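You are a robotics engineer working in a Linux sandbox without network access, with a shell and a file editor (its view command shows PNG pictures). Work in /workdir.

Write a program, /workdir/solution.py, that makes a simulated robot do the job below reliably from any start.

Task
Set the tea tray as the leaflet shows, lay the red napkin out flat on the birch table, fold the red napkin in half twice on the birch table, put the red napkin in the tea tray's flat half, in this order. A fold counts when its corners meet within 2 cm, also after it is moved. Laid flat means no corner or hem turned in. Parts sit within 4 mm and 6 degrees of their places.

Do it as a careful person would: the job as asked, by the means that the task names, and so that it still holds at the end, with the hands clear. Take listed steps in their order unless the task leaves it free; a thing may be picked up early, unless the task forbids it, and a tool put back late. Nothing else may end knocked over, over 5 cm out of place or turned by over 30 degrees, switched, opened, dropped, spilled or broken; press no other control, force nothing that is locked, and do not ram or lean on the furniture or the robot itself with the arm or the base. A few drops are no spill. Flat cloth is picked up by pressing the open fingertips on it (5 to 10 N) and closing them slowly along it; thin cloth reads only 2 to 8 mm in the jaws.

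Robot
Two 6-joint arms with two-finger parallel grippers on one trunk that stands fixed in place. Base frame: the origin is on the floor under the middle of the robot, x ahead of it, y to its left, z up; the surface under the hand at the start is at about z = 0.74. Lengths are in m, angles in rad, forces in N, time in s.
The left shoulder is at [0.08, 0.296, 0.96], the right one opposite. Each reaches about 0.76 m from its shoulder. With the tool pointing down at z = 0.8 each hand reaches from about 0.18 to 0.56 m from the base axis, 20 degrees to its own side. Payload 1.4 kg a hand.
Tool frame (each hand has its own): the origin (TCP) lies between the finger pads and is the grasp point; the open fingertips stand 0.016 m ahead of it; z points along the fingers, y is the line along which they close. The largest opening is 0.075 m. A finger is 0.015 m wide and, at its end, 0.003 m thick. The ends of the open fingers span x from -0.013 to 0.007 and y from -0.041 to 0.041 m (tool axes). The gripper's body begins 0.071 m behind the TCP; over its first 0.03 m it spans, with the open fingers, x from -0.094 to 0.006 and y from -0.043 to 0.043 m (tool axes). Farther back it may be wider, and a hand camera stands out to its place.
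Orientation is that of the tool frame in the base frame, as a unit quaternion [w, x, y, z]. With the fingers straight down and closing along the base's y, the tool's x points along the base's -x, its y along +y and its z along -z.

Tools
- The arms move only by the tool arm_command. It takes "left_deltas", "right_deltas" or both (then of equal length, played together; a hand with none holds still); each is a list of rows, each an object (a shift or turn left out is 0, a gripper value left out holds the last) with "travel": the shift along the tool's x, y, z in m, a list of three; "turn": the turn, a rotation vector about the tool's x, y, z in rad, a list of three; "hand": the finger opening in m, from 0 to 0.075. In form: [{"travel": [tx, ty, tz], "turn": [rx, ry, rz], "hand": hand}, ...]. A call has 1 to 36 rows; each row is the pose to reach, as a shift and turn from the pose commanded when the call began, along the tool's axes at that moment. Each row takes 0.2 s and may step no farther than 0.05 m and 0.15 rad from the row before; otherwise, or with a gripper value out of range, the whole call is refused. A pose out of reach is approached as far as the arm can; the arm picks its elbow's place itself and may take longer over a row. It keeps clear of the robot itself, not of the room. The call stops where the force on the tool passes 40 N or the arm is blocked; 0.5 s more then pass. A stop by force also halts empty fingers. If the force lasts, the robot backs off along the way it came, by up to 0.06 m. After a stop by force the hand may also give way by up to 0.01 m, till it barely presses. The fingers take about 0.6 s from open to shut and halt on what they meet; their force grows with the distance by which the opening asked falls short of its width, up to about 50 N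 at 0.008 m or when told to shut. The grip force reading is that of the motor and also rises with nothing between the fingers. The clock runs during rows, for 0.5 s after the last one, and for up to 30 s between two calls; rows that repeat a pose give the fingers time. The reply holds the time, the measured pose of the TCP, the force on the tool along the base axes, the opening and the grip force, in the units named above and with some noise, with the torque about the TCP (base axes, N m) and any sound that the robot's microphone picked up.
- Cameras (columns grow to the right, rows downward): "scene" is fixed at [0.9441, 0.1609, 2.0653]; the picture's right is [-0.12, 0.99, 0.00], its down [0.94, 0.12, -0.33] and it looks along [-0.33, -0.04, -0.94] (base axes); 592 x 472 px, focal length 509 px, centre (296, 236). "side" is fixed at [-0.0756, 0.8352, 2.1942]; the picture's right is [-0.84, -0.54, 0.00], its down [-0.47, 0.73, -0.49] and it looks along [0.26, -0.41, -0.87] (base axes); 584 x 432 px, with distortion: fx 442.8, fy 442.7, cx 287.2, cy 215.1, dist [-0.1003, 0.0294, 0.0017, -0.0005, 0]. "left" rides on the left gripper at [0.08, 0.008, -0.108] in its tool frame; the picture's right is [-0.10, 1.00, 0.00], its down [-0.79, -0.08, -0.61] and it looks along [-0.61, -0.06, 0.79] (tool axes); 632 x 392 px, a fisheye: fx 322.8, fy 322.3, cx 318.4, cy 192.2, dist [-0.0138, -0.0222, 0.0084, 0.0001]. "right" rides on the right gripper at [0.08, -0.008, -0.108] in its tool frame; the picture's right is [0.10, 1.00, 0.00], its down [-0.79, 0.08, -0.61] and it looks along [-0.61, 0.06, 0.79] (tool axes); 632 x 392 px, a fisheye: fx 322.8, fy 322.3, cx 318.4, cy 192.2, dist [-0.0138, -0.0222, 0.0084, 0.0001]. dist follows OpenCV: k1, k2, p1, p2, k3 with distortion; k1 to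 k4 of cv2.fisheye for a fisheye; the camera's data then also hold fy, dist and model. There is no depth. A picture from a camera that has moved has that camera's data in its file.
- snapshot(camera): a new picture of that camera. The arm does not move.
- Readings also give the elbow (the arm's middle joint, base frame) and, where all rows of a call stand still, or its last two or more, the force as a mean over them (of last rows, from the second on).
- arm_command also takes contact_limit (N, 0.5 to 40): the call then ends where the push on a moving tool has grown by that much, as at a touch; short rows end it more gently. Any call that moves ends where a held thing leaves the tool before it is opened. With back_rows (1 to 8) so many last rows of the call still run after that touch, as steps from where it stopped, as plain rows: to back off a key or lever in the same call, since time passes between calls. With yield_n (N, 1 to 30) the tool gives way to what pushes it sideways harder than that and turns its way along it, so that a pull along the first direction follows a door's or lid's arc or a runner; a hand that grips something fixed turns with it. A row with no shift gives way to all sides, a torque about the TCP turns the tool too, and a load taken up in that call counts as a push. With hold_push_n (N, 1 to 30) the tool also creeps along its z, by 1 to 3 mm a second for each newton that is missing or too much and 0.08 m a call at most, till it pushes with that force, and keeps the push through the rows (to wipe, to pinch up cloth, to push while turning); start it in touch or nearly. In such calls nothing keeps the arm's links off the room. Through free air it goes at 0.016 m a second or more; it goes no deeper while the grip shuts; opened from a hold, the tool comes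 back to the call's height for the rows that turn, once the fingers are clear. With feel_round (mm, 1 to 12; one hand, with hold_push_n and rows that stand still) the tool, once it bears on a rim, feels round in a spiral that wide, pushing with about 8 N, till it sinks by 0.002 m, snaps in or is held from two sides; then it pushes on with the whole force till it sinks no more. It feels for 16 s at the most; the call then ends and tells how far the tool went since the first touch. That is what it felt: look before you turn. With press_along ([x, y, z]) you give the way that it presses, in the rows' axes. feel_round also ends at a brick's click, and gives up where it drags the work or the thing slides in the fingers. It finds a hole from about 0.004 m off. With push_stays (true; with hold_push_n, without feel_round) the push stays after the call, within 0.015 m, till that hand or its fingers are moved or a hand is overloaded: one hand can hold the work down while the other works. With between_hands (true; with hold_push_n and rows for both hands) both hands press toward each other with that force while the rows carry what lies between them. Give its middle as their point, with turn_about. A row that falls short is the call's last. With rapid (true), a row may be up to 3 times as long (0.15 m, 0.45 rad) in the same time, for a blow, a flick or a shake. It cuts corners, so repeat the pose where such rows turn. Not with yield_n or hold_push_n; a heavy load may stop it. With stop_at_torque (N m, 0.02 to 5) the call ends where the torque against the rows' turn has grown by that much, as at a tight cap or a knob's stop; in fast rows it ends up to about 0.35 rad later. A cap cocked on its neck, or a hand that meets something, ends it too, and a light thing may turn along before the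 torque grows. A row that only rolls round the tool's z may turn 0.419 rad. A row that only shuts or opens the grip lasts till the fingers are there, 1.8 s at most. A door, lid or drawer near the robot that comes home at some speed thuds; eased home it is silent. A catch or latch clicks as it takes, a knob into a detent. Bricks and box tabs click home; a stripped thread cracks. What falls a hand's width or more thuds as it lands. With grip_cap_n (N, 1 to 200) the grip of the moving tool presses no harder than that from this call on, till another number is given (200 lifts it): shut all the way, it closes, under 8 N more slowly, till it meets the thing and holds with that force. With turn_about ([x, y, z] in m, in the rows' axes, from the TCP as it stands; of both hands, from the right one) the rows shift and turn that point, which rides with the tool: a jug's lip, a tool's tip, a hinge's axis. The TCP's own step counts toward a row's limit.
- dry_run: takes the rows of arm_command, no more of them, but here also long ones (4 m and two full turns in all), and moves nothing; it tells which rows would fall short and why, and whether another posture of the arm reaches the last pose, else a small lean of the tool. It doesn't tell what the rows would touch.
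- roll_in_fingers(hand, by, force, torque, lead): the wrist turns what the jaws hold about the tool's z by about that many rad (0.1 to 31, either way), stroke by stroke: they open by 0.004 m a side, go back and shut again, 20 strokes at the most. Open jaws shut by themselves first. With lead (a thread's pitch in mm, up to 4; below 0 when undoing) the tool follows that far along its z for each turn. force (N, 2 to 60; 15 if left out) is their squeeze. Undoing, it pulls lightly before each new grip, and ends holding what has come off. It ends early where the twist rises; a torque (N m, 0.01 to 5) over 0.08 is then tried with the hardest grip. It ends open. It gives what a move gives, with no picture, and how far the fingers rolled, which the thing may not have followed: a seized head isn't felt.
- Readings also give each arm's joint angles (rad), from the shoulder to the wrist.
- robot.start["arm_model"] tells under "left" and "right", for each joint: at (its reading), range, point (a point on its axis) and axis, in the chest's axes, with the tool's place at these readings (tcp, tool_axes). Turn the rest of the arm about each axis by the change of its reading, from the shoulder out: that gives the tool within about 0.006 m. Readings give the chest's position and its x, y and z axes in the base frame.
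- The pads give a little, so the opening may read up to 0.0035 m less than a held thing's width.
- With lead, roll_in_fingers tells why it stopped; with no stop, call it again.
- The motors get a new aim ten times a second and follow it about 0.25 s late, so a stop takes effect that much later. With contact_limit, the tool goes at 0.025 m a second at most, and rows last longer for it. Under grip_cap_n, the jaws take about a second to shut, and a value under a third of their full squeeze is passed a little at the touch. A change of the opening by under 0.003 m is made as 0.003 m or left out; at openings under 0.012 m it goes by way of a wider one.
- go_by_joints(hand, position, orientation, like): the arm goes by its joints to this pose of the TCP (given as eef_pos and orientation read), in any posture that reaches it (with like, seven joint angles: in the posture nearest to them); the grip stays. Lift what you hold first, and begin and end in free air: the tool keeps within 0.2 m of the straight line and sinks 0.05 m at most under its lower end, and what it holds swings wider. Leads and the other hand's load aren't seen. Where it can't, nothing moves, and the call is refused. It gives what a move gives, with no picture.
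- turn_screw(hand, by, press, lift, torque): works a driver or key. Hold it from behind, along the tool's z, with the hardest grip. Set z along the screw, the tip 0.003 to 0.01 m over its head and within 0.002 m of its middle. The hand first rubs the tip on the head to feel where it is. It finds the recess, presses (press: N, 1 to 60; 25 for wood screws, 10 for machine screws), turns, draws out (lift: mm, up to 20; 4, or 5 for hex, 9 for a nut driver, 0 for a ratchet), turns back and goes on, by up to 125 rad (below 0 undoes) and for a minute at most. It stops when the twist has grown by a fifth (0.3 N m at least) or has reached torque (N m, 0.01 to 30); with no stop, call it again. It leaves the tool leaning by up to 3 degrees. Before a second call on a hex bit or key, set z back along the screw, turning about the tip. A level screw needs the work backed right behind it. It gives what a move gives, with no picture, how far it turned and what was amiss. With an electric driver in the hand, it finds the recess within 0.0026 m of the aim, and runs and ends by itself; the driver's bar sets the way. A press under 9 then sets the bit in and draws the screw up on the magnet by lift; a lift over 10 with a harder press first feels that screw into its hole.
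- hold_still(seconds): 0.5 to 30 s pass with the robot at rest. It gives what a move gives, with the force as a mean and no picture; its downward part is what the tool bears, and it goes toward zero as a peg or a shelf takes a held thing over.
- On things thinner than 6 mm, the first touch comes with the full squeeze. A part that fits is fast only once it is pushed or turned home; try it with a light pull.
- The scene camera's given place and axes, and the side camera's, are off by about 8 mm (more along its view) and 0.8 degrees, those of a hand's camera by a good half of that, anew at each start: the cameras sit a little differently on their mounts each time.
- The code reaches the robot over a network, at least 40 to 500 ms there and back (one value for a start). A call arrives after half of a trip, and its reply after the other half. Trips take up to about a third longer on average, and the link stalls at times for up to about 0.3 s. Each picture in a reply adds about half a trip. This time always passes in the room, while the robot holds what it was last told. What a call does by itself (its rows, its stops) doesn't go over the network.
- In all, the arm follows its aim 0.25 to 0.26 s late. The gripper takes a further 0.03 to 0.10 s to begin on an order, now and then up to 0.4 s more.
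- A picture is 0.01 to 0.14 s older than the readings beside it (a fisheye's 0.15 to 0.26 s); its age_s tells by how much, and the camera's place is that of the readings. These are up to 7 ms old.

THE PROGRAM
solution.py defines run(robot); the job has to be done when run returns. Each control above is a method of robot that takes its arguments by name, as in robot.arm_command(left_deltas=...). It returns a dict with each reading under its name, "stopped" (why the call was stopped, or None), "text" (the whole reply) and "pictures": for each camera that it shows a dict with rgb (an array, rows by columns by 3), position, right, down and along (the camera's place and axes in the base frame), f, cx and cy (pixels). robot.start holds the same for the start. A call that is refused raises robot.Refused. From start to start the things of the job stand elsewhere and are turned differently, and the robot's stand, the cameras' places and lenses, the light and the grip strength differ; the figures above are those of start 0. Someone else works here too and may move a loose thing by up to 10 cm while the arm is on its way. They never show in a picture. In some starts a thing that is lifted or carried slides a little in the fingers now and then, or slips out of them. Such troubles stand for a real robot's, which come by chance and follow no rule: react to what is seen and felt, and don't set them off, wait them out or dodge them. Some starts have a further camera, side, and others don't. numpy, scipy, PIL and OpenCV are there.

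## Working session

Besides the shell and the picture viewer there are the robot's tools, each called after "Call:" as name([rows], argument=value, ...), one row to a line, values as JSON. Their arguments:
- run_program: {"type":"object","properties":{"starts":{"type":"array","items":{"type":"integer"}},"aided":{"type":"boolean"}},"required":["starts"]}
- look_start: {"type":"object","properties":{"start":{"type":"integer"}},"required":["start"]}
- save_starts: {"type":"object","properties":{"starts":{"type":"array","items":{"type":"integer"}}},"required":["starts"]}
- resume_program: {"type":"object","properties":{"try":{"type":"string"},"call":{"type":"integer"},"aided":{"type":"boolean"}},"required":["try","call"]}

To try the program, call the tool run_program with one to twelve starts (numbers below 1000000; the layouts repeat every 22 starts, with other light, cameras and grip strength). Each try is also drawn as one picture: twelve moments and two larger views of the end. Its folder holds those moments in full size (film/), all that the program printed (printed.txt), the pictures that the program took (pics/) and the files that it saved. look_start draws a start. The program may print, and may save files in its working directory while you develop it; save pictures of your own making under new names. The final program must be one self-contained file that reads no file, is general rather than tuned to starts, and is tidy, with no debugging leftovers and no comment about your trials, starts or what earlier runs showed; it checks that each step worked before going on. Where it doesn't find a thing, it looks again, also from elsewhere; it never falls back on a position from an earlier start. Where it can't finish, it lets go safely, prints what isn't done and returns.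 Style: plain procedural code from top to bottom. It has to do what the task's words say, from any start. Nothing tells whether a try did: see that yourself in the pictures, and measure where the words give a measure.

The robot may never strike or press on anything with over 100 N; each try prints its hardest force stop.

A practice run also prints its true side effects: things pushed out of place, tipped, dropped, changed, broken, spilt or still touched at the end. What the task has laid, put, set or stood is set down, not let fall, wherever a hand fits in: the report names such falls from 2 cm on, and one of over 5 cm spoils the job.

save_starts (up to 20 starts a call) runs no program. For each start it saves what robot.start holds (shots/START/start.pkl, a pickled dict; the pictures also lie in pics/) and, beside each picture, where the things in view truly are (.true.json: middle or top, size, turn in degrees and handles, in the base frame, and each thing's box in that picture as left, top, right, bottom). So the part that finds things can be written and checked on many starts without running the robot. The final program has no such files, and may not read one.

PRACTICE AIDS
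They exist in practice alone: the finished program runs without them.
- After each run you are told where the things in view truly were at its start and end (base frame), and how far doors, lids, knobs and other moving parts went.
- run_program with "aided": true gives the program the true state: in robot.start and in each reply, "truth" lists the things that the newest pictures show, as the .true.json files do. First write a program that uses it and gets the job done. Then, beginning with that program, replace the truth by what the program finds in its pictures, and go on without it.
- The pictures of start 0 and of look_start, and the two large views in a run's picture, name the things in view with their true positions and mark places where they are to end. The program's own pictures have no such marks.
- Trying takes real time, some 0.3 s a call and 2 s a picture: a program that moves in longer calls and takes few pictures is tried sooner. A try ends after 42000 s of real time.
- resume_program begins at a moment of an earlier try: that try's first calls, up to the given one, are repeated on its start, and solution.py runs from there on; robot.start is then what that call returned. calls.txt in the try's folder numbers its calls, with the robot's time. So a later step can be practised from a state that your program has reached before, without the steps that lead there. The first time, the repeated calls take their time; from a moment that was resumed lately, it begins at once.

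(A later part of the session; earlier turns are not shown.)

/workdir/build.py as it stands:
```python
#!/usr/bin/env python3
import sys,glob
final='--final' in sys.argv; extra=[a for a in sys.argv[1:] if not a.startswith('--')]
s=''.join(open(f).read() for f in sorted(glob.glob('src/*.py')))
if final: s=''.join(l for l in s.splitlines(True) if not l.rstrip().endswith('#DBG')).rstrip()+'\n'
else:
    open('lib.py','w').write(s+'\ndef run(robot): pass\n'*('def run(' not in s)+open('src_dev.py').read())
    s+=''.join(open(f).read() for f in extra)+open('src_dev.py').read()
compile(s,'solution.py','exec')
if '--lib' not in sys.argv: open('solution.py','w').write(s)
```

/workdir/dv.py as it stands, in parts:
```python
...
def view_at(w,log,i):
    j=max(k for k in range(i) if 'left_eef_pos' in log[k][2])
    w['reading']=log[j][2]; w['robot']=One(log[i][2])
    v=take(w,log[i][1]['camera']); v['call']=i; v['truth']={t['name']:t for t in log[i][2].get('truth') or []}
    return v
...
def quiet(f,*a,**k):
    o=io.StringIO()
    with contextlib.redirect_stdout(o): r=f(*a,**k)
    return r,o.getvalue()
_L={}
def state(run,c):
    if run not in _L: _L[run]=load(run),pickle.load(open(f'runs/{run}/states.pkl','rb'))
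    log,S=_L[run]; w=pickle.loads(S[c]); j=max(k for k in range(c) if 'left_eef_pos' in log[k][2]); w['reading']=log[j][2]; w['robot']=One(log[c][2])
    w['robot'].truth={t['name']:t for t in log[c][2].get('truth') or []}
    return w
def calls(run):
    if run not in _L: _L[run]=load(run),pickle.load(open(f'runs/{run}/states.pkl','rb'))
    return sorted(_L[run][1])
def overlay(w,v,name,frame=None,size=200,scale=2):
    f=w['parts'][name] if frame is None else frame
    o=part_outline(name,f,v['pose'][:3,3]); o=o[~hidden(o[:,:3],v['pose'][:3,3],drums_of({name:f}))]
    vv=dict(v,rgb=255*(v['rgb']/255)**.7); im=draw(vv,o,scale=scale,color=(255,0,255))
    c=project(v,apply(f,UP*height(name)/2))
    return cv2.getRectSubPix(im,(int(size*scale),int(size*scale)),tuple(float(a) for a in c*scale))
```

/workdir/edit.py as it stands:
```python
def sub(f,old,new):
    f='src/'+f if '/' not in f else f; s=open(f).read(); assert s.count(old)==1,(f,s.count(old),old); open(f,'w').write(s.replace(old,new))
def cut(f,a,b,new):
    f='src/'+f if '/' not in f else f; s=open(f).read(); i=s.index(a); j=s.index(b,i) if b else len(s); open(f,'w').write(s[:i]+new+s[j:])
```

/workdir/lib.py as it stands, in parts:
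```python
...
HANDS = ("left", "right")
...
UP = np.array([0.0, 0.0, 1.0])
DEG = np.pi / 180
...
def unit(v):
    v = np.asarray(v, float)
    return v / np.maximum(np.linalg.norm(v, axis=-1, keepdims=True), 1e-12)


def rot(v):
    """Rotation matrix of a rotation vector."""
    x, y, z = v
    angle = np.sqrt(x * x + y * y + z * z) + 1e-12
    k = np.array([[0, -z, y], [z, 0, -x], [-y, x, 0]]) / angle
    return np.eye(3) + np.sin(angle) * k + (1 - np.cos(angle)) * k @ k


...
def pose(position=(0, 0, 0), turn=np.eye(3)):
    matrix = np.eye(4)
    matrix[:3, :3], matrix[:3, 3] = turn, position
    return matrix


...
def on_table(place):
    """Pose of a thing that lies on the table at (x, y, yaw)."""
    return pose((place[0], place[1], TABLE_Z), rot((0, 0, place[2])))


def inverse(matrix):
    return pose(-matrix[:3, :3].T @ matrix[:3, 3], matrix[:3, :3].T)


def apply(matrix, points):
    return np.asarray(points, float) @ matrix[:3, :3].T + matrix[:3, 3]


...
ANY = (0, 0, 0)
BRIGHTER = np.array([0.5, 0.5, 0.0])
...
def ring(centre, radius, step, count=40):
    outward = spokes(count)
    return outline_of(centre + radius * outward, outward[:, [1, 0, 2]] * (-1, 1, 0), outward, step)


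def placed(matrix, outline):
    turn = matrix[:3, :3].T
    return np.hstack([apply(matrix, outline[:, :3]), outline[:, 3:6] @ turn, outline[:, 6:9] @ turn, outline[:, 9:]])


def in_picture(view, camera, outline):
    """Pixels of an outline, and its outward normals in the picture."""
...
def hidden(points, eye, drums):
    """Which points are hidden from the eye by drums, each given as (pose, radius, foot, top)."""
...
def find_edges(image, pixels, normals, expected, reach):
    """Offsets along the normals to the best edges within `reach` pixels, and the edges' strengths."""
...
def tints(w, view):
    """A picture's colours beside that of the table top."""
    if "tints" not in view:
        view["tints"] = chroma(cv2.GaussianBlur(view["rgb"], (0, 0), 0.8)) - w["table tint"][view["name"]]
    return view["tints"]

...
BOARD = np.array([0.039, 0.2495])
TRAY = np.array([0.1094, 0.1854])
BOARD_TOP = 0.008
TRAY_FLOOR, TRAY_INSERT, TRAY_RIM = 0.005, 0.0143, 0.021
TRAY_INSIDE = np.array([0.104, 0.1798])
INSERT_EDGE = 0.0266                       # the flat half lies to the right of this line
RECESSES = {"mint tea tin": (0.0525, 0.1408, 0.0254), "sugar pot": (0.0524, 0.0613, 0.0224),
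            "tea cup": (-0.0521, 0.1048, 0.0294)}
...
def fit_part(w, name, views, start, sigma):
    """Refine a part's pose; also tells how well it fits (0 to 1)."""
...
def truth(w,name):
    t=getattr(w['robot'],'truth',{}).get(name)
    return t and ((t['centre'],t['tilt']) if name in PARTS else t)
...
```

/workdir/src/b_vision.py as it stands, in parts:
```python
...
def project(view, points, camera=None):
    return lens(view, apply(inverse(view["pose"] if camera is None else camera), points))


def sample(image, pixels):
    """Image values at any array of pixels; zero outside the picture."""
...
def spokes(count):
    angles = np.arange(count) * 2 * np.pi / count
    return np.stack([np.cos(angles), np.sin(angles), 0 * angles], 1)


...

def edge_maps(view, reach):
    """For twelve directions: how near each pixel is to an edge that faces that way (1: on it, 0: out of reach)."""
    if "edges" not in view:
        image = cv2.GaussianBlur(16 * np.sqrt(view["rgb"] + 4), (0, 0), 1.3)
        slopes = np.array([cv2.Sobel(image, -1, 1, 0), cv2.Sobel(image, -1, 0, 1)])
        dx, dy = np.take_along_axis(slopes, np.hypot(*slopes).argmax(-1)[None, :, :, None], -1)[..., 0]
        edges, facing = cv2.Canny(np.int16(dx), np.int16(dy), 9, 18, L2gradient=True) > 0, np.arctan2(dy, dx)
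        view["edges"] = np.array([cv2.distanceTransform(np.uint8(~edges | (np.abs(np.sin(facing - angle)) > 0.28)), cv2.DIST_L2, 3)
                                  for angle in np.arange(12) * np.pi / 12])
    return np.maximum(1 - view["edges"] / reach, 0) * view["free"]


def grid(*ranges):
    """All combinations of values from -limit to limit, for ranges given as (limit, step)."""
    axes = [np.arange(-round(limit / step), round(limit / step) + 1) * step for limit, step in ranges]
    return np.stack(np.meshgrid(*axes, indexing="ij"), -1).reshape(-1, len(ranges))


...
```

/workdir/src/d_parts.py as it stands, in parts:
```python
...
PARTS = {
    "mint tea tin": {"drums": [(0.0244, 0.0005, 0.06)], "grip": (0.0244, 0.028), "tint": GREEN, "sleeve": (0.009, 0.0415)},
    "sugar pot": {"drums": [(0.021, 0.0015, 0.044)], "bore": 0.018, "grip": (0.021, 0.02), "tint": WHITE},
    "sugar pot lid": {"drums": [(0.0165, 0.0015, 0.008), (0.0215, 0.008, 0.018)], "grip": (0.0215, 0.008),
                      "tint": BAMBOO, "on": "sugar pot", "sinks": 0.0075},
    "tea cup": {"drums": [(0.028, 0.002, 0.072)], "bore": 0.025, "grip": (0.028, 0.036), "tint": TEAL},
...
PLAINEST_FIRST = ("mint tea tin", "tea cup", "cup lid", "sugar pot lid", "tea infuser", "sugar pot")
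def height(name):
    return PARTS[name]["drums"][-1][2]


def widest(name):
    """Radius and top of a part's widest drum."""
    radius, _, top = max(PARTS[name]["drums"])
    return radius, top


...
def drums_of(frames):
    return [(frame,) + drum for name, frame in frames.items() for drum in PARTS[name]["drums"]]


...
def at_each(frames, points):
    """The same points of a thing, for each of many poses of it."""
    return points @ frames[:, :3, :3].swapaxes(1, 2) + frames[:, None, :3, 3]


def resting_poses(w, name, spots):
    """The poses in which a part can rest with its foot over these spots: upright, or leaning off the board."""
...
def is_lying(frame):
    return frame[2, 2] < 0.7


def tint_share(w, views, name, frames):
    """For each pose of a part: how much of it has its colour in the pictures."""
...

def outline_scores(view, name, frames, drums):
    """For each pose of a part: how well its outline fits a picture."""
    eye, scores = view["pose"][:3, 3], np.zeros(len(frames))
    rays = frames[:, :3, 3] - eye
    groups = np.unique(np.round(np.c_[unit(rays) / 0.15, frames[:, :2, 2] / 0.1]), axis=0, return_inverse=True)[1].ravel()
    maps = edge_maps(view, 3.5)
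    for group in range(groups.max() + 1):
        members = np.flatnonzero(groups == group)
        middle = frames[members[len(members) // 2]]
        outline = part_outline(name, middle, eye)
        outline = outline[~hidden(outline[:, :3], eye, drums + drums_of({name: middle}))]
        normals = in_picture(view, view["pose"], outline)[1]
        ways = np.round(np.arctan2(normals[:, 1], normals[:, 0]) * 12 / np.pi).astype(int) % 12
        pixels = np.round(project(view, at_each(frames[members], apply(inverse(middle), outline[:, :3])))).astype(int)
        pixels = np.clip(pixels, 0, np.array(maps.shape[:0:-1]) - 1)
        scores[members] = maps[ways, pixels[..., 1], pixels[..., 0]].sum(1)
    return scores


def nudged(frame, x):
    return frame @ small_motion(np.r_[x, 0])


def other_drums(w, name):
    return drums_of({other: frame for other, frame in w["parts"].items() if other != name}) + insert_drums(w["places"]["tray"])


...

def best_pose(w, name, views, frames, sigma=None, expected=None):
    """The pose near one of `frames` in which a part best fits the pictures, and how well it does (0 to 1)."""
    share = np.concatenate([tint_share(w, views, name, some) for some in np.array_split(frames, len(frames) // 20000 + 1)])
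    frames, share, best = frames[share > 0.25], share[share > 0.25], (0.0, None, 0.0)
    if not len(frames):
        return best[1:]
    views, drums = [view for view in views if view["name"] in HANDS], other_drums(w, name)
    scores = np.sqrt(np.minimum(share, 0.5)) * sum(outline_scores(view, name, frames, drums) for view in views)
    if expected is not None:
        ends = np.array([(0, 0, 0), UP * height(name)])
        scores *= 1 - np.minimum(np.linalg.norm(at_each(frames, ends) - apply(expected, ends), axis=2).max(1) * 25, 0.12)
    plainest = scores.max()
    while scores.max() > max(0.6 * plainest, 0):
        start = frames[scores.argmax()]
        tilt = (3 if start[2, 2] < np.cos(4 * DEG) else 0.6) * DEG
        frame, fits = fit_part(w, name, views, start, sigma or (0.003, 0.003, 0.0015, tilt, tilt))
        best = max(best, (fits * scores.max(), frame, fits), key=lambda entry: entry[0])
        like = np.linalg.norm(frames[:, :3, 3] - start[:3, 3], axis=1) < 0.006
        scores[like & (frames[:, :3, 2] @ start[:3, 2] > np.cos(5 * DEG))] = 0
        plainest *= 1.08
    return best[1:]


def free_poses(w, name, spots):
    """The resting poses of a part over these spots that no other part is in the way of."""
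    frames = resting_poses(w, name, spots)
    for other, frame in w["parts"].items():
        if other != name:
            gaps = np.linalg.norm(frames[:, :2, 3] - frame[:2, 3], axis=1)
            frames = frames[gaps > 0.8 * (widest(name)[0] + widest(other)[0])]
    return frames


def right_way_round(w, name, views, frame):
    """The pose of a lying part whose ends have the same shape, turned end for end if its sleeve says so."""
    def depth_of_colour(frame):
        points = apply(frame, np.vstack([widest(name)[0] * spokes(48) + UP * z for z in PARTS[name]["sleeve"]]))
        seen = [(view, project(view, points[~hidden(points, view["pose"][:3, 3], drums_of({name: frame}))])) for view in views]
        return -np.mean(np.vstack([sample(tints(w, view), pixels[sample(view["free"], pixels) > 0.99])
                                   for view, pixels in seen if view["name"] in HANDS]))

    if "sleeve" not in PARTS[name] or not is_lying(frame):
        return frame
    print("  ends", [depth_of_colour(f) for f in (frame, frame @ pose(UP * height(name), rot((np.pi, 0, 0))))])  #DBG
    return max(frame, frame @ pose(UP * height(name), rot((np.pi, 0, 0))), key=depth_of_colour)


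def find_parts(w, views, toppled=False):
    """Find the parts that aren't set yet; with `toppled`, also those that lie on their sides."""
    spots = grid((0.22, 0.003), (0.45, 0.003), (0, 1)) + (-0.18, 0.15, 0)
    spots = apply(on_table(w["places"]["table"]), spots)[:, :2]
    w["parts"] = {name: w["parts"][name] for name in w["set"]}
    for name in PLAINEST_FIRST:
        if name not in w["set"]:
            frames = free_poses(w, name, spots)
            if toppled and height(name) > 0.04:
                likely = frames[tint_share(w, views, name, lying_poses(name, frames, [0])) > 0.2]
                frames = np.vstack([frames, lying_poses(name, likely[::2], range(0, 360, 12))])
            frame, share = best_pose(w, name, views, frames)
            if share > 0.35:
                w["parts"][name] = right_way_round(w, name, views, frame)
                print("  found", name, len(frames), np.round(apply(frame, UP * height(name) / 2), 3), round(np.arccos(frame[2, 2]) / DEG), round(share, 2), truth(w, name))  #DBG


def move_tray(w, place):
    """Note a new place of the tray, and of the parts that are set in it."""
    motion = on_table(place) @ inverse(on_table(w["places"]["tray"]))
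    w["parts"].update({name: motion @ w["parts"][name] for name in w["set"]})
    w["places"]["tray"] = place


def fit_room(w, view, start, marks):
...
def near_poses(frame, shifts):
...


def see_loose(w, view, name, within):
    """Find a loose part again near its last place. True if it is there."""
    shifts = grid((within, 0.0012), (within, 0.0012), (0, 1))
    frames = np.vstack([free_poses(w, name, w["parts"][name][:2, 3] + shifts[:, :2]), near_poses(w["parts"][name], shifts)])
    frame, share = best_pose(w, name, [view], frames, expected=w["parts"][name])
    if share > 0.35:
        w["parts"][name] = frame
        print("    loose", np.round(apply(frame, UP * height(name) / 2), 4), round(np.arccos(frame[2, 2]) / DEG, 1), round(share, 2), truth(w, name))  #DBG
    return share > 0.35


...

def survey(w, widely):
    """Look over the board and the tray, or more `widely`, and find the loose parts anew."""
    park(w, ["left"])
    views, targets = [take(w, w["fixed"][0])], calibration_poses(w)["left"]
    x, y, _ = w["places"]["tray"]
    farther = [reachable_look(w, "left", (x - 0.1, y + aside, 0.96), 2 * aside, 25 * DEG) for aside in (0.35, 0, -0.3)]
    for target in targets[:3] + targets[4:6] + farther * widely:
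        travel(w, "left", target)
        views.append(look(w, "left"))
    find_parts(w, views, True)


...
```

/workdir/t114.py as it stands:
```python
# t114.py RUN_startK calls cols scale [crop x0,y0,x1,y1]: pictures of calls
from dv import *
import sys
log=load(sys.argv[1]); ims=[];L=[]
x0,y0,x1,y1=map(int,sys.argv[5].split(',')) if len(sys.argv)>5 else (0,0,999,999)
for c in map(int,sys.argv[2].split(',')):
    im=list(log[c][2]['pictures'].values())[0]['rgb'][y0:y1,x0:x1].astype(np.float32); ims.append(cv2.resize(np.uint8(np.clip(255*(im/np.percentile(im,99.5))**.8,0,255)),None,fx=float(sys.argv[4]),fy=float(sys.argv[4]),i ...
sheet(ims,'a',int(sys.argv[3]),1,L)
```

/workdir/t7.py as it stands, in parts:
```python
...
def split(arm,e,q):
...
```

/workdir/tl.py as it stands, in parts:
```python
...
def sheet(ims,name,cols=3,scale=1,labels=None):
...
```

View /workdir/v/a.png

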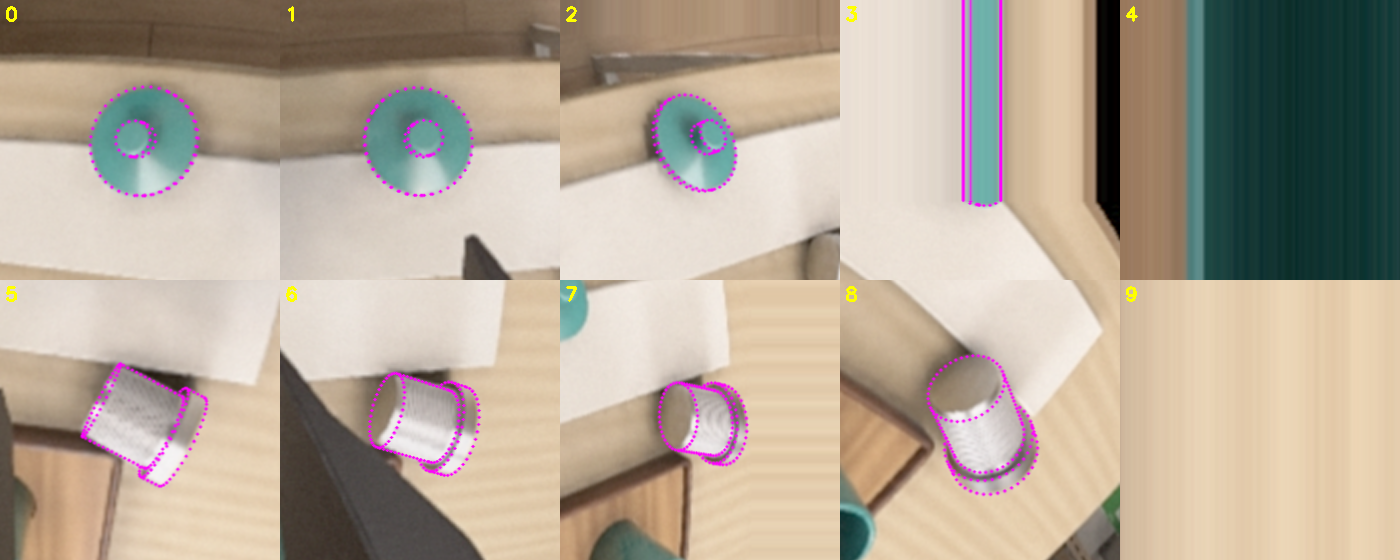

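```bash
cd /workdir && python3 - <<'E'
from edit import *
f='d_parts.py'
sub(f,'''def outline_scores(view, name, frames, drums):
    """For each pose of a part: how well its outline fits a picture."""''','''def outline_scores(view, name, frames, drums, coarse=1):
    """For each pose of a part: how well its outline fits a picture."""''')
sub(f,'''np.c_[unit(rays) / 0.15, frames[:, :2, 2] / 0.1]''','''np.c_[unit(rays) / (0.15 * coarse), frames[:, :3, 2] / 0.1]''')
sub(f,'''    maps = edge_maps(view, 3.5)
''','''    maps = edge_maps(view, 3.5 * coarse)
''')
sub('b_vision.py','''    return np.maximum(1 - view["edges"] / reach, 0) * view["free"]
''','''    return view["edges"]
''')
sub('b_vision.py','''def edge_maps(view, reach):
    """For twelve directions: how near each pixel is to an edge that faces that way (1: on it, 0: out of reach)."""''','''def edge_maps(view):
    """For twelve directions: how far each pixel is from an edge that faces that way."""''')
sub(f,'''    maps = edge_maps(view, 3.5 * coarse)
''','''    maps = edge_maps(view)
''')
sub(f,'''        pixels = np.clip(pixels, 0, np.array(maps.shape[:0:-1]) - 1)
        scores[members] = maps[ways, pixels[..., 1], pixels[..., 0]].sum(1)
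''','''        columns, rows = np.moveaxis(np.clip(pixels, 0, np.array(maps.shape[:0:-1]) - 1), -1, 0)
        scores[members] = np.sum(np.maximum(1 - maps[ways, rows, columns] / (3.5 * coarse), 0) * view["free"][rows, columns], 1)
''')
cut(f,'def free_poses(w, name, spots):','def right_way_round(','''def unblocked(w, name, frames):
    """Those poses of a part that no other part is in the way of."""
    for other, frame in w["parts"].items():
        if other != name:
            gaps = at_each(frames, UP[None] * height(name) / 2)[:, 0] - apply(frame, UP * height(other) / 2)
            radii = np.where(frames[:, 2, 2] > 0.8, widest(name)[0], min(widest(name)[0], height(name) / 2))
            frames = frames[np.linalg.norm(gaps[:, :2], axis=1) > 0.8 * (radii + widest(other)[0])]
    return frames


def ground(w, points):
    """How high the board or the tray is under these points."""
    tray, board = (apply(inverse(on_table(w["places"][name])), points)[..., :2] for name in ("tray", "board"))
    insert = np.all([tray[..., 1] > INSERT_EDGE] + [np.linalg.norm(tray - (x, y), axis=-1) > radius
                                                    for x, y, radius in RECESSES.values()], 0)
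    return np.select([np.all(np.abs(tray) < TRAY_INSIDE, -1), np.all(np.abs(tray) < TRAY, -1), np.all(np.abs(board) < BOARD, -1)],
                     [np.where(insert, TRAY_INSERT, TRAY_FLOOR), TRAY_RIM, BOARD_TOP])


def fallen_poses(w, name, views):
    """Poses round those in which the pictures roughly show a part, however it may have come to rest."""
    middle, found = pose(UP * height(name) / 2), []
    cells = (grid((0.28, 0.002), (0.52, 0.002), (0, 1)) + on_table(w["places"]["table"])[:3, 3] + (-0.16, 0.12, 0)).reshape(281, 521, 3)
    levels, spots = ground(w, cells), np.mgrid[25:256:3, 25:496:3].reshape(2, -1)
    body = np.vstack([radius * spokes(24) + UP * (z - middle[2, 3]) for radius, foot, top in PARTS[name]["drums"]
                      for z in np.linspace(foot, top, 2 + int((top - foot) / 0.006))])
    for index, upness in enumerate(np.linspace(0.99, -0.99, 120)):
        turn = rot(UP * index * np.pi * (3 - np.sqrt(5))) @ rot((0, np.arccos(upness), 0))
        under = body @ turn.T
        under = under[under[:, 2] < under[:, 2].min() + TRAY_RIM]
        rest = np.max(levels[tuple(spots[..., None] + np.round(under.T[:2, None] / 0.002).astype(int))] - under[:, 2], 1)
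        frames = unblocked(w, name, near_poses(pose(turn=turn) @ inverse(middle), cells[tuple(spots)] + np.outer(rest, UP)))
        frames, scores = rough_scores(w, name, views, frames, 2)
        if len(frames):
            found.append((scores.max(), frames[scores.argmax()]))
    found = [frame for _, frame in sorted(found, key=lambda entry: -entry[0])[:10]]
    return np.vstack([near_poses(nudged(frame @ middle, np.r_[0, 0, 0, tilt]) @ inverse(middle), grid(*[(0.004, 0.002)] * 3))
                      for frame in found for tilt in grid(*[(12 * DEG, 6 * DEG)] * 2)])


''')
cut(f,'def best_pose(','    if expected is not None:','''def rough_scores(w, name, views, frames, coarse=1):
    """Those poses of a part at which the pictures show its colour, and how well its outline fits at each."""
    share = np.concatenate([tint_share(w, views, name, some) for some in np.array_split(frames, len(frames) // 20000 + 1)])
    frames, share, drums = frames[share > 0.25], share[share > 0.25], other_drums(w, name)
    scores = sum(outline_scores(view, name, frames, drums, coarse) for view in views if view["name"] in HANDS and len(frames))
    return frames, np.sqrt(np.minimum(share, 0.5)) * scores


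def best_pose(w, name, views, frames, sigma=None, expected=None):
    """The pose near one of `frames` in which a part best fits the pictures, and how well it does (0 to 1)."""
    (frames, scores), best = rough_scores(w, name, views, frames), (0.0, None, 0.0)
    if not len(frames):
        return best[1:]
    views = [view for view in views if view["name"] in HANDS]
''')
cut(f,'def find_parts(w, views, toppled=False):','def move_tray(','''def find_parts(w, views, lost=None):
    """Find the parts that aren't set yet; the `lost` one may have fallen over."""
    spots = grid((0.22, 0.003), (0.45, 0.003), (0, 1)) + (-0.18, 0.15, 0)
    spots = apply(on_table(w["places"]["table"]), spots)[:, :2]
    w["parts"] = {name: w["parts"][name] for name in w["set"]}
    for name in sorted(set(PARTS) - set(w["set"]), key=lambda name: (name == lost, PLAINEST_FIRST.index(name))):
        frames = unblocked(w, name, resting_poses(w, name, spots))
        frame, share = best_pose(w, name, views, np.vstack([frames, fallen_poses(w, name, views)]) if name == lost else frames)
        if share > 0.35:
            w["parts"][name] = right_way_round(w, name, views, frame)
            print("  found", name, np.round(apply(frame, UP * height(name) / 2), 3), round(np.arccos(w["parts"][name][2, 2]) / DEG), round(share, 2), truth(w, name))  #DBG


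''')
sub(f,'''    frames = np.vstack([free_poses(w, name, w["parts"][name][:2, 3] + shifts[:, :2]), near_poses(w["parts"][name], shifts)])
''','''    frames = unblocked(w, name, resting_poses(w, name, w["parts"][name][:2, 3] + shifts[:, :2]))
    frames = np.vstack([frames[:0] if is_lying(w["parts"][name]) else frames, near_poses(w["parts"][name], shifts)])
''')
sub(f,'def survey(w, widely):','def survey(w, lost, widely):')
sub(f,'find_parts(w, views, True)','find_parts(w, views, lost)')
sub(f,'survey(w, widely)','survey(w, name, widely)')
E
grep -n "edge_maps\|free_poses" src/*.py; ./build.py --lib >/dev/null
cat > t123.py <<'E'
# surveys after drops, offline: RUN:part,...
from dv import *
import sys,time,resource
ims=[];L=[]
for a in sys.argv[1].split(','):
    run,n=a.split(':'); n=list(PARTS)[int(n)]; c0=[int(l.split()[-1]) for l in open(f'runs/{run}/dbg.txt') if l.startswith('DROP') and ' '.join(l.split()[1:-3])==n][0]
    cs=[c for c in calls(run) if c>=c0][:5]; log=__import__('dv')._L[run][0]
    w=state(run,cs[0]); s=max(i for i in range(cs[0]) if log[i][0]=='snapshot' and log[i][1]['camera']=='scene'); V=[view_at(w,log,s)]
    for c in cs:
        w=state(run,c); V.append(quiet(look,w,'left')[0])
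    w['robot'].truth={t['name']:t for i in [s]+cs for t in log[i][2].get('truth') or []}
    t=time.time(); o=quiet(find_parts,w,V,n)[1]; print(a,[l for l in o.split('\n') if n+' [' in l or 'ends' in l],round(time.time()-t),flush=True)
    if n not in w['parts']: w['parts'][n]=pose(np.array(w['robot'].truth[n]['centre'])-UP*height(n)/2); print(w['robot'].truth[n])
    V=sorted(V[1:],key=lambda v:-sample(v['free'],project(v,apply(w['parts'][n],np.vstack([spokes(8)*.02+UP*z for z in (0,height(n))])))).mean())[:3]
    ims+=[overlay(w,v,n,size=130) for v in V]; L+=[a[-5:]]*3; __import__('dv')._L.clear()
sheet(ims,sys.argv[2] if len(sys.argv)>2 else 'a',6,1,L); print(resource.getrusage(0).ru_maxrss//1000,'MB')
E
python3 t123.py 124_start365:4,124_start366:3,124_start369:4,124_start370:5,124_start371:2,124_start374:0,124_start376:5,124_start375:4
```

```text
src/b_vision.py:237:def edge_maps(view):
src/d_parts.py:113:    maps = edge_maps(view)
124_start365:4 ['  found tea infuser [0.694 0.094 0.78 ] 146 0.52 ([0.435, 0.409, 0.774], 49)'] 57
124_start366:3 ['  found tea cup [0.379 0.578 0.775] 91 0.74 ([0.388, 0.568, 0.776], 89)'] 26
124_start369:4 ['  found tea infuser [0.369 0.576 0.773] 170 0.67 ([0.37, 0.574, 0.772], 169)'] 61
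124_start370:5 ['  found cup lid [0.387 0.352 0.754] 150 0.4 ([0.379, 0.355, 0.764], 39)'] 29
124_start371:2 ['  found sugar pot lid [0.517 0.411 0.774] 120 0.53 ([0.444, 0.26, 0.757], 44)'] 43
124_start374:0 ['  ends [np.float32(0.21501888), np.float32(0.27547693)]', '  found mint tea tin [0.558 0.423 0.775] 104 0.82 ([0.553, 0.425, 0.776], 104)'] 33
124_start376:5 ['  found cup lid [0.407 0.43  0.791] 58 0.76 ([0.403, 0.427, 0.79], 58)'] 32
124_start375:4 ['  found tea infuser [0.462 0.439 0.773] 20 0.72 ([0.466, 0.433, 0.773], 20)'] 76
591 MB
```

View /workdir/v/a.png

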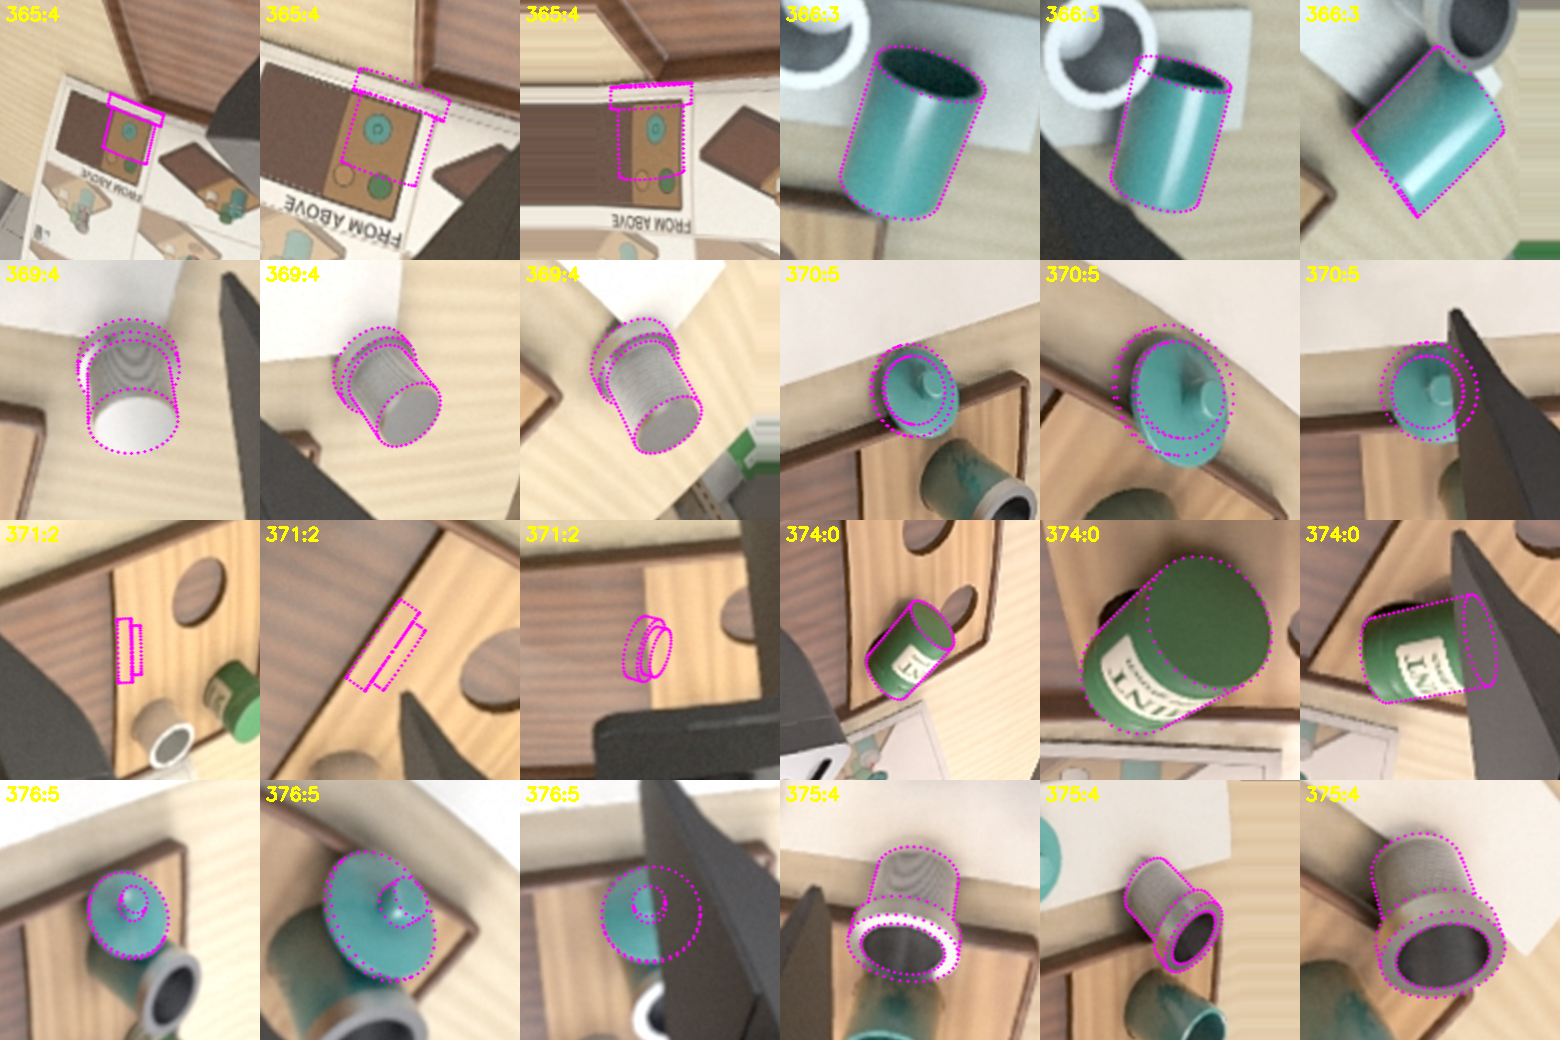

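```bash
cd /workdir && cat > t125.py <<'E'
from dv import *
import sys,time,lib
for a in sys.argv[1].split(','):
    run,n=a.split(':'); n=list(PARTS)[int(n)]; c0=[int(l.split()[-1]) for l in open(f'runs/{run}/dbg.txt') if l.startswith('DROP') and ' '.join(l.split()[1:-3])==n][0]
    cs=[c for c in calls(run) if c>=c0][:5]; log=__import__('dv')._L[run][0]
    w=state(run,cs[0]); s=max(i for i in range(cs[0]) if log[i][0]=='snapshot' and log[i][1]['camera']=='scene'); V=[view_at(w,log,s)]
    for c in cs:
        w=state(run,c); V.append(quiet(look,w,'left')[0])
    T={t['name']:t for i in [s]+cs for t in log[i][2].get('truth') or []}; p=apply(on_table(w['places']['table'])@inverse(on_table(np.r_[T['birch table']['top'][:2],0])),T[n]['centre'])
    R=[]; orig=lib.rough_scores
    def spy(*a):
        r=orig(*a); R.append(r); return r
    lib.rough_scores=spy; fallen_poses(w,n,V); lib.rough_scores=orig
    F=np.vstack([r[0] for r in R]); S=np.concatenate([r[1] for r in R]); C=at_each(F,UP[None]*height(n)/2)[:,0]; d=np.linalg.norm(C-p,axis=1); tl=np.arccos(F[:,2,2])/DEG
    near=(d<.008)&(abs(tl-T[n]['tilt'])<16); o=np.argsort(-S); print(a,len(F),'near',near.sum(),'ranks',np.flatnonzero(near[o])[:5],S[o][near[o]][:2].round(),'top',S[o][:3].round())
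    for i in list(o[near[o]][:2])+list(o[:3]):
        f,sh=F[i],0
        for _ in range(3): f,sh=fit_part(w,n,V[1:],f,(.003,.003,.003,6*DEG,6*DEG))
        print('   ',(C[i]-p).round(3),tl[i].round(),S[i].round(),'tint',tint_share(w,V,n,F[i][None]).round(2),'->',(apply(f,UP*height(n)/2)-p).round(3),round(np.arccos(f[2,2])/DEG),round(sh,2),rough_scores(w,n,V,f[None])[1].round())
    __import__('dv')._L.clear()
E
python3 t125.py 124_start365:4,124_start369:4 > /tmp/o0 & python3 t125.py 124_start370:5,124_start371:2 > /tmp/o1; wait; cat /tmp/o0 /tmp/o1
```

```text
124_start365:4 351940 near 96 ranks [ 9 15 74 77 89] [194. 189.] top [207. 206. 205.]
    [-0.    -0.003  0.   ] 50.0 194.0 tint [0.47] -> [-0.  0.  0.] 48 0.7 [165.]
    [-0.     0.003  0.   ] 50.0 189.0 tint [0.52] -> [-0.  0.  0.] 48 0.7 [166.]
    [ 0.258 -0.315  0.008] 141.0 207.0 tint [0.55] -> [ 0.263 -0.317  0.006] 149 0.48 [135.]
    [ 0.264 -0.321  0.005] 141.0 206.0 tint [0.58] -> [ 0.272 -0.326 -0.   ] 148 0.66 [175.]
    [ 0.264 -0.315  0.005] 141.0 205.0 tint [0.57] -> [ 0.267 -0.315  0.004] 148 0.51 [127.]
124_start369:4 377586 near 15 ranks [0 1 2 3 5] [254. 251.] top [254. 251. 238.]
    [-0.003  0.002  0.002] 172.0 254.0 tint [0.97] -> [-0.002  0.001  0.001] 172 0.67 [222.]
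    [0.003 0.002 0.001] 172.0 251.0 tint [0.97] -> [-0.001  0.001  0.001] 171 0.7 [222.]
    [-0.003  0.002  0.002] 172.0 254.0 tint [0.97] -> [-0.002  0.001  0.001] 172 0.67 [222.]
    [0.003 0.002 0.001] 172.0 251.0 tint [0.97] -> [-0.001  0.001  0.001] 171 0.7 [222.]
    [-0.003 -0.004  0.002] 172.0 238.0 tint [0.94] -> [-0.002  0.001  0.001] 172 0.67 [222.]
124_start370:5 16088 near 50 ranks [15 20 22 52 94] [131. 130.] top [152. 144. 143.]
    [-0.     0.004  0.002] 45.0 131.0 tint [0.98] -> [-0.     0.002  0.   ] 37 0.73 [127.]
    [-0.    -0.002  0.   ] 33.0 130.0 tint [0.97] -> [-0.     0.002  0.   ] 37 0.72 [125.]
    [ 0.006 -0.002 -0.007] 139.0 152.0 tint [0.87] -> [ 0.003 -0.003 -0.008] 142 0.39 [101.]
    [-0.    -0.002  0.   ] 132.0 144.0 tint [0.85] -> [-0.    -0.002 -0.003] 130 0.32 [98.]
    [-0.    -0.002 -0.006] 153.0 143.0 tint [0.81] -> [ 0.002 -0.002 -0.008] 143 0.34 [97.]
124_start371:2 123855 near 82 ranks [27292 28113 30971 32505 32672] [58. 58.] top [161. 158. 158.]
    [-0.004 -0.006  0.001] 53.0 58.0 tint [0.75] -> [-0.008 -0.005 -0.   ] 52 0.44 [29.]
    [-0.004 -0.006  0.002] 58.0 58.0 tint [0.82] -> [-0.004 -0.006 -0.   ] 55 0.65 [56.]
    [0.074 0.15  0.02 ] 122.0 161.0 tint [0.54] -> [0.074 0.149 0.021] 120 0.48 [168.]
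    [0.062 0.15  0.02 ] 122.0 158.0 tint [0.51] -> [0.066 0.152 0.016] 118 0.42 [121.]
    [0.056 0.15  0.02 ] 122.0 158.0 tint [0.52] -> [0.056 0.151 0.016] 119 0.37 [165.]
```

```bash
cd /workdir && python3 - <<'E'
from edit import *
f='d_parts.py'
sub(f,'''        scores[members] = np.sum(np.maximum(1 - maps[ways, rows, columns] / (3.5 * coarse), 0) * view["free"][rows, columns], 1)
''','''        nearness = np.maximum(1 - maps[ways, rows, columns] / 3.5, 1 - coarse)
        scores[members] = np.sum(nearness * view["free"][rows, columns], 1)
''')
sub(f,'''    levels, spots = ground(w, cells), np.mgrid[25:256:3, 25:496:3].reshape(2, -1)
''','''    levels, spots = ground(w, cells), np.mgrid[25:226:2, 25:476:2].reshape(2, -1)
    spots = spots[:, spots.sum(0) % 4 == 2]
''')
sub(f,'''    cells = (grid((0.28, 0.002), (0.52, 0.002), (0, 1)) + on_table(w["places"]["table"])[:3, 3] + (-0.16, 0.12, 0)).reshape(281, 521, 3)
''','''    cells = apply(on_table(w["places"]["table"]), grid((0.25, 0.002), (0.5, 0.002), (0, 1)) + (-0.2, 0.15, 0)).reshape(251, 501, 3)
''')
sub(f,"rough_scores(w, name, views, frames, 2)","rough_scores(w, name, views, frames, 1.5)")
sub(f,"unit(rays) / (0.15 * coarse)","unit(rays) / (0.15 * coarse ** 2)")
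cut(f,'def right_way_round(','def move_tray(','''def right_way_round(w, name, views, frame):
    """The pose of a lying part whose ends are alike in shape, turned end for end if its opening or its sleeve says so."""
    def mark(frame):
        if "bore" in PARTS[name]:
            points = ring(UP * height(name), PARTS[name]["bore"], BRIGHTER)
        else:
            points = np.vstack([ring(UP * level, widest(name)[0], ANY) for level in PARTS[name]["sleeve"]])
        points, values = placed(frame, points), []
        for view in views:
            pixels, normals = in_picture(view, view["pose"], points)
            seen = ~hidden(points[:, :3], view["pose"][:3, 3], drums_of({name: frame})) & (sample(view["free"], pixels) > 0.99)
            steps = np.minimum(find_edges(view["rgb"], pixels, normals, points[:, 9:], 1.5)[1], 24) - 10
            values.extend((steps if "bore" in PARTS[name] else -sample(tints(w, view), pixels).sum(1))[seen & (view["name"] in HANDS)])
        return np.sum(values) if "bore" in PARTS[name] else np.mean(values)

    if len(PARTS[name]["drums"]) > 1:
        return frame
    print("  ends", [mark(f) for f in (frame, frame @ pose(UP * height(name), rot((np.pi, 0, 0))))])  #DBG
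    return max(frame, frame @ pose(UP * height(name), rot((np.pi, 0, 0))), key=mark)


def find_parts(w, views, lost=None):
    """Find the parts that aren't set yet; the `lost` one may have fallen over."""
    spots = grid((0.22, 0.003), (0.45, 0.003), (0, 1)) + (-0.18, 0.15, 0)
    spots = apply(on_table(w["places"]["table"]), spots)[:, :2]
    w["parts"] = {name: w["parts"][name] for name in w["set"]}
    for name in [name for name in PLAINEST_FIRST if name not in w["set"]]:
        frame, share = best_pose(w, name, views, unblocked(w, name, resting_poses(w, name, spots)))
        if name == lost and share < 0.62:
            fallen, fits = best_pose(w, name, views, fallen_poses(w, name, views))
            if fits > max(0.55, share + 0.08):
                frame, share = right_way_round(w, name, views, fallen) if is_lying(fallen) else fallen, fits
        if share > 0.35:
            w["parts"][name] = frame
            print("  found", name, np.round(apply(frame, UP * height(name) / 2), 3), np.round(frame[:3, 2], 2), round(share, 2), truth(w, name))  #DBG


''')
sub(f,'''    found = [frame for _, frame in sorted(found, key=lambda entry: -entry[0])[:10]]
''','''    found = [frame for _, frame in sorted(found, key=lambda entry: -entry[0])[:10]] or [middle]
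''')
E
./build.py --lib >/dev/null
python3 t123.py 124_start365:4,124_start366:3,124_start369:4,124_start370:5,124_start368:0 a > /tmp/o0 & python3 t123.py 124_start371:2,124_start374:0,124_start376:5,124_start370:0,124_start376:0 b > /tmp/o1; wait; cat /tmp/o0 /tmp/o1
```

```text
124_start365:4 ['  found tea infuser [0.43  0.411 0.774] [ 0.75 -0.05  0.66] 0.7 ([0.435, 0.409, 0.774], 49)'] 78
124_start366:3 ['  ends [np.float64(103.13803577423096), np.float64(-77.76175546646118)]', '  found tea cup [0.379 0.578 0.775] [ 0.99 -0.15 -0.01] 0.67 ([0.388, 0.568, 0.776], 89)'] 40
124_start369:4 ['  found tea infuser [0.37  0.577 0.771] [-0.22 -0.02 -0.98] 0.64 ([0.37, 0.574, 0.772], 169)'] 75
124_start370:5 ['  found cup lid [0.383 0.357 0.765] [-0.59  0.02  0.8 ] 0.74 ([0.379, 0.355, 0.764], 39)'] 34
124_start368:0 ['  ends [np.float32(0.6818991), np.float32(0.59920424)]', '  found mint tea tin [0.495 0.414 0.78 ] [-0.67  0.74  0.01] 0.78 ([0.498, 0.409, 0.779], 89)'] 36
590 MB
124_start371:2 ['  found sugar pot lid [0.435 0.262 0.748] [-0. -0.  1.] 0.58 ([0.444, 0.26, 0.757], 44)'] 51
124_start374:0 ['  ends [np.float32(0.5328329), np.float32(0.43729272)]', '  found mint tea tin [0.557 0.424 0.775] [ 0.83 -0.51 -0.24] 0.82 ([0.553, 0.425, 0.776], 104)'] 36
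124_start376:5 ['  found cup lid [0.408 0.43  0.791] [-0.82 -0.23  0.53] 0.74 ([0.403, 0.427, 0.79], 58)'] 32
124_start370:0 ['  ends [np.float32(0.7034434), np.float32(0.6646251)]', '  found mint tea tin [0.374 0.272 0.767] [-0.26  0.96  0.13] 0.82 ([0.369, 0.272, 0.768], 82)'] 37
124_start376:0 ['  ends [np.float32(0.49495918), np.float32(0.5526354)]', '  found mint tea tin [0.538 0.485 0.779] [-0.28  0.96 -0.01] 0.72 ([0.533, 0.48, 0.779], 89)'] 35
457 MB
```

```bash
cd /workdir && python3 t114.py 124_start366 488,492,496,500,504 3 1
```

```text
(no output)
```

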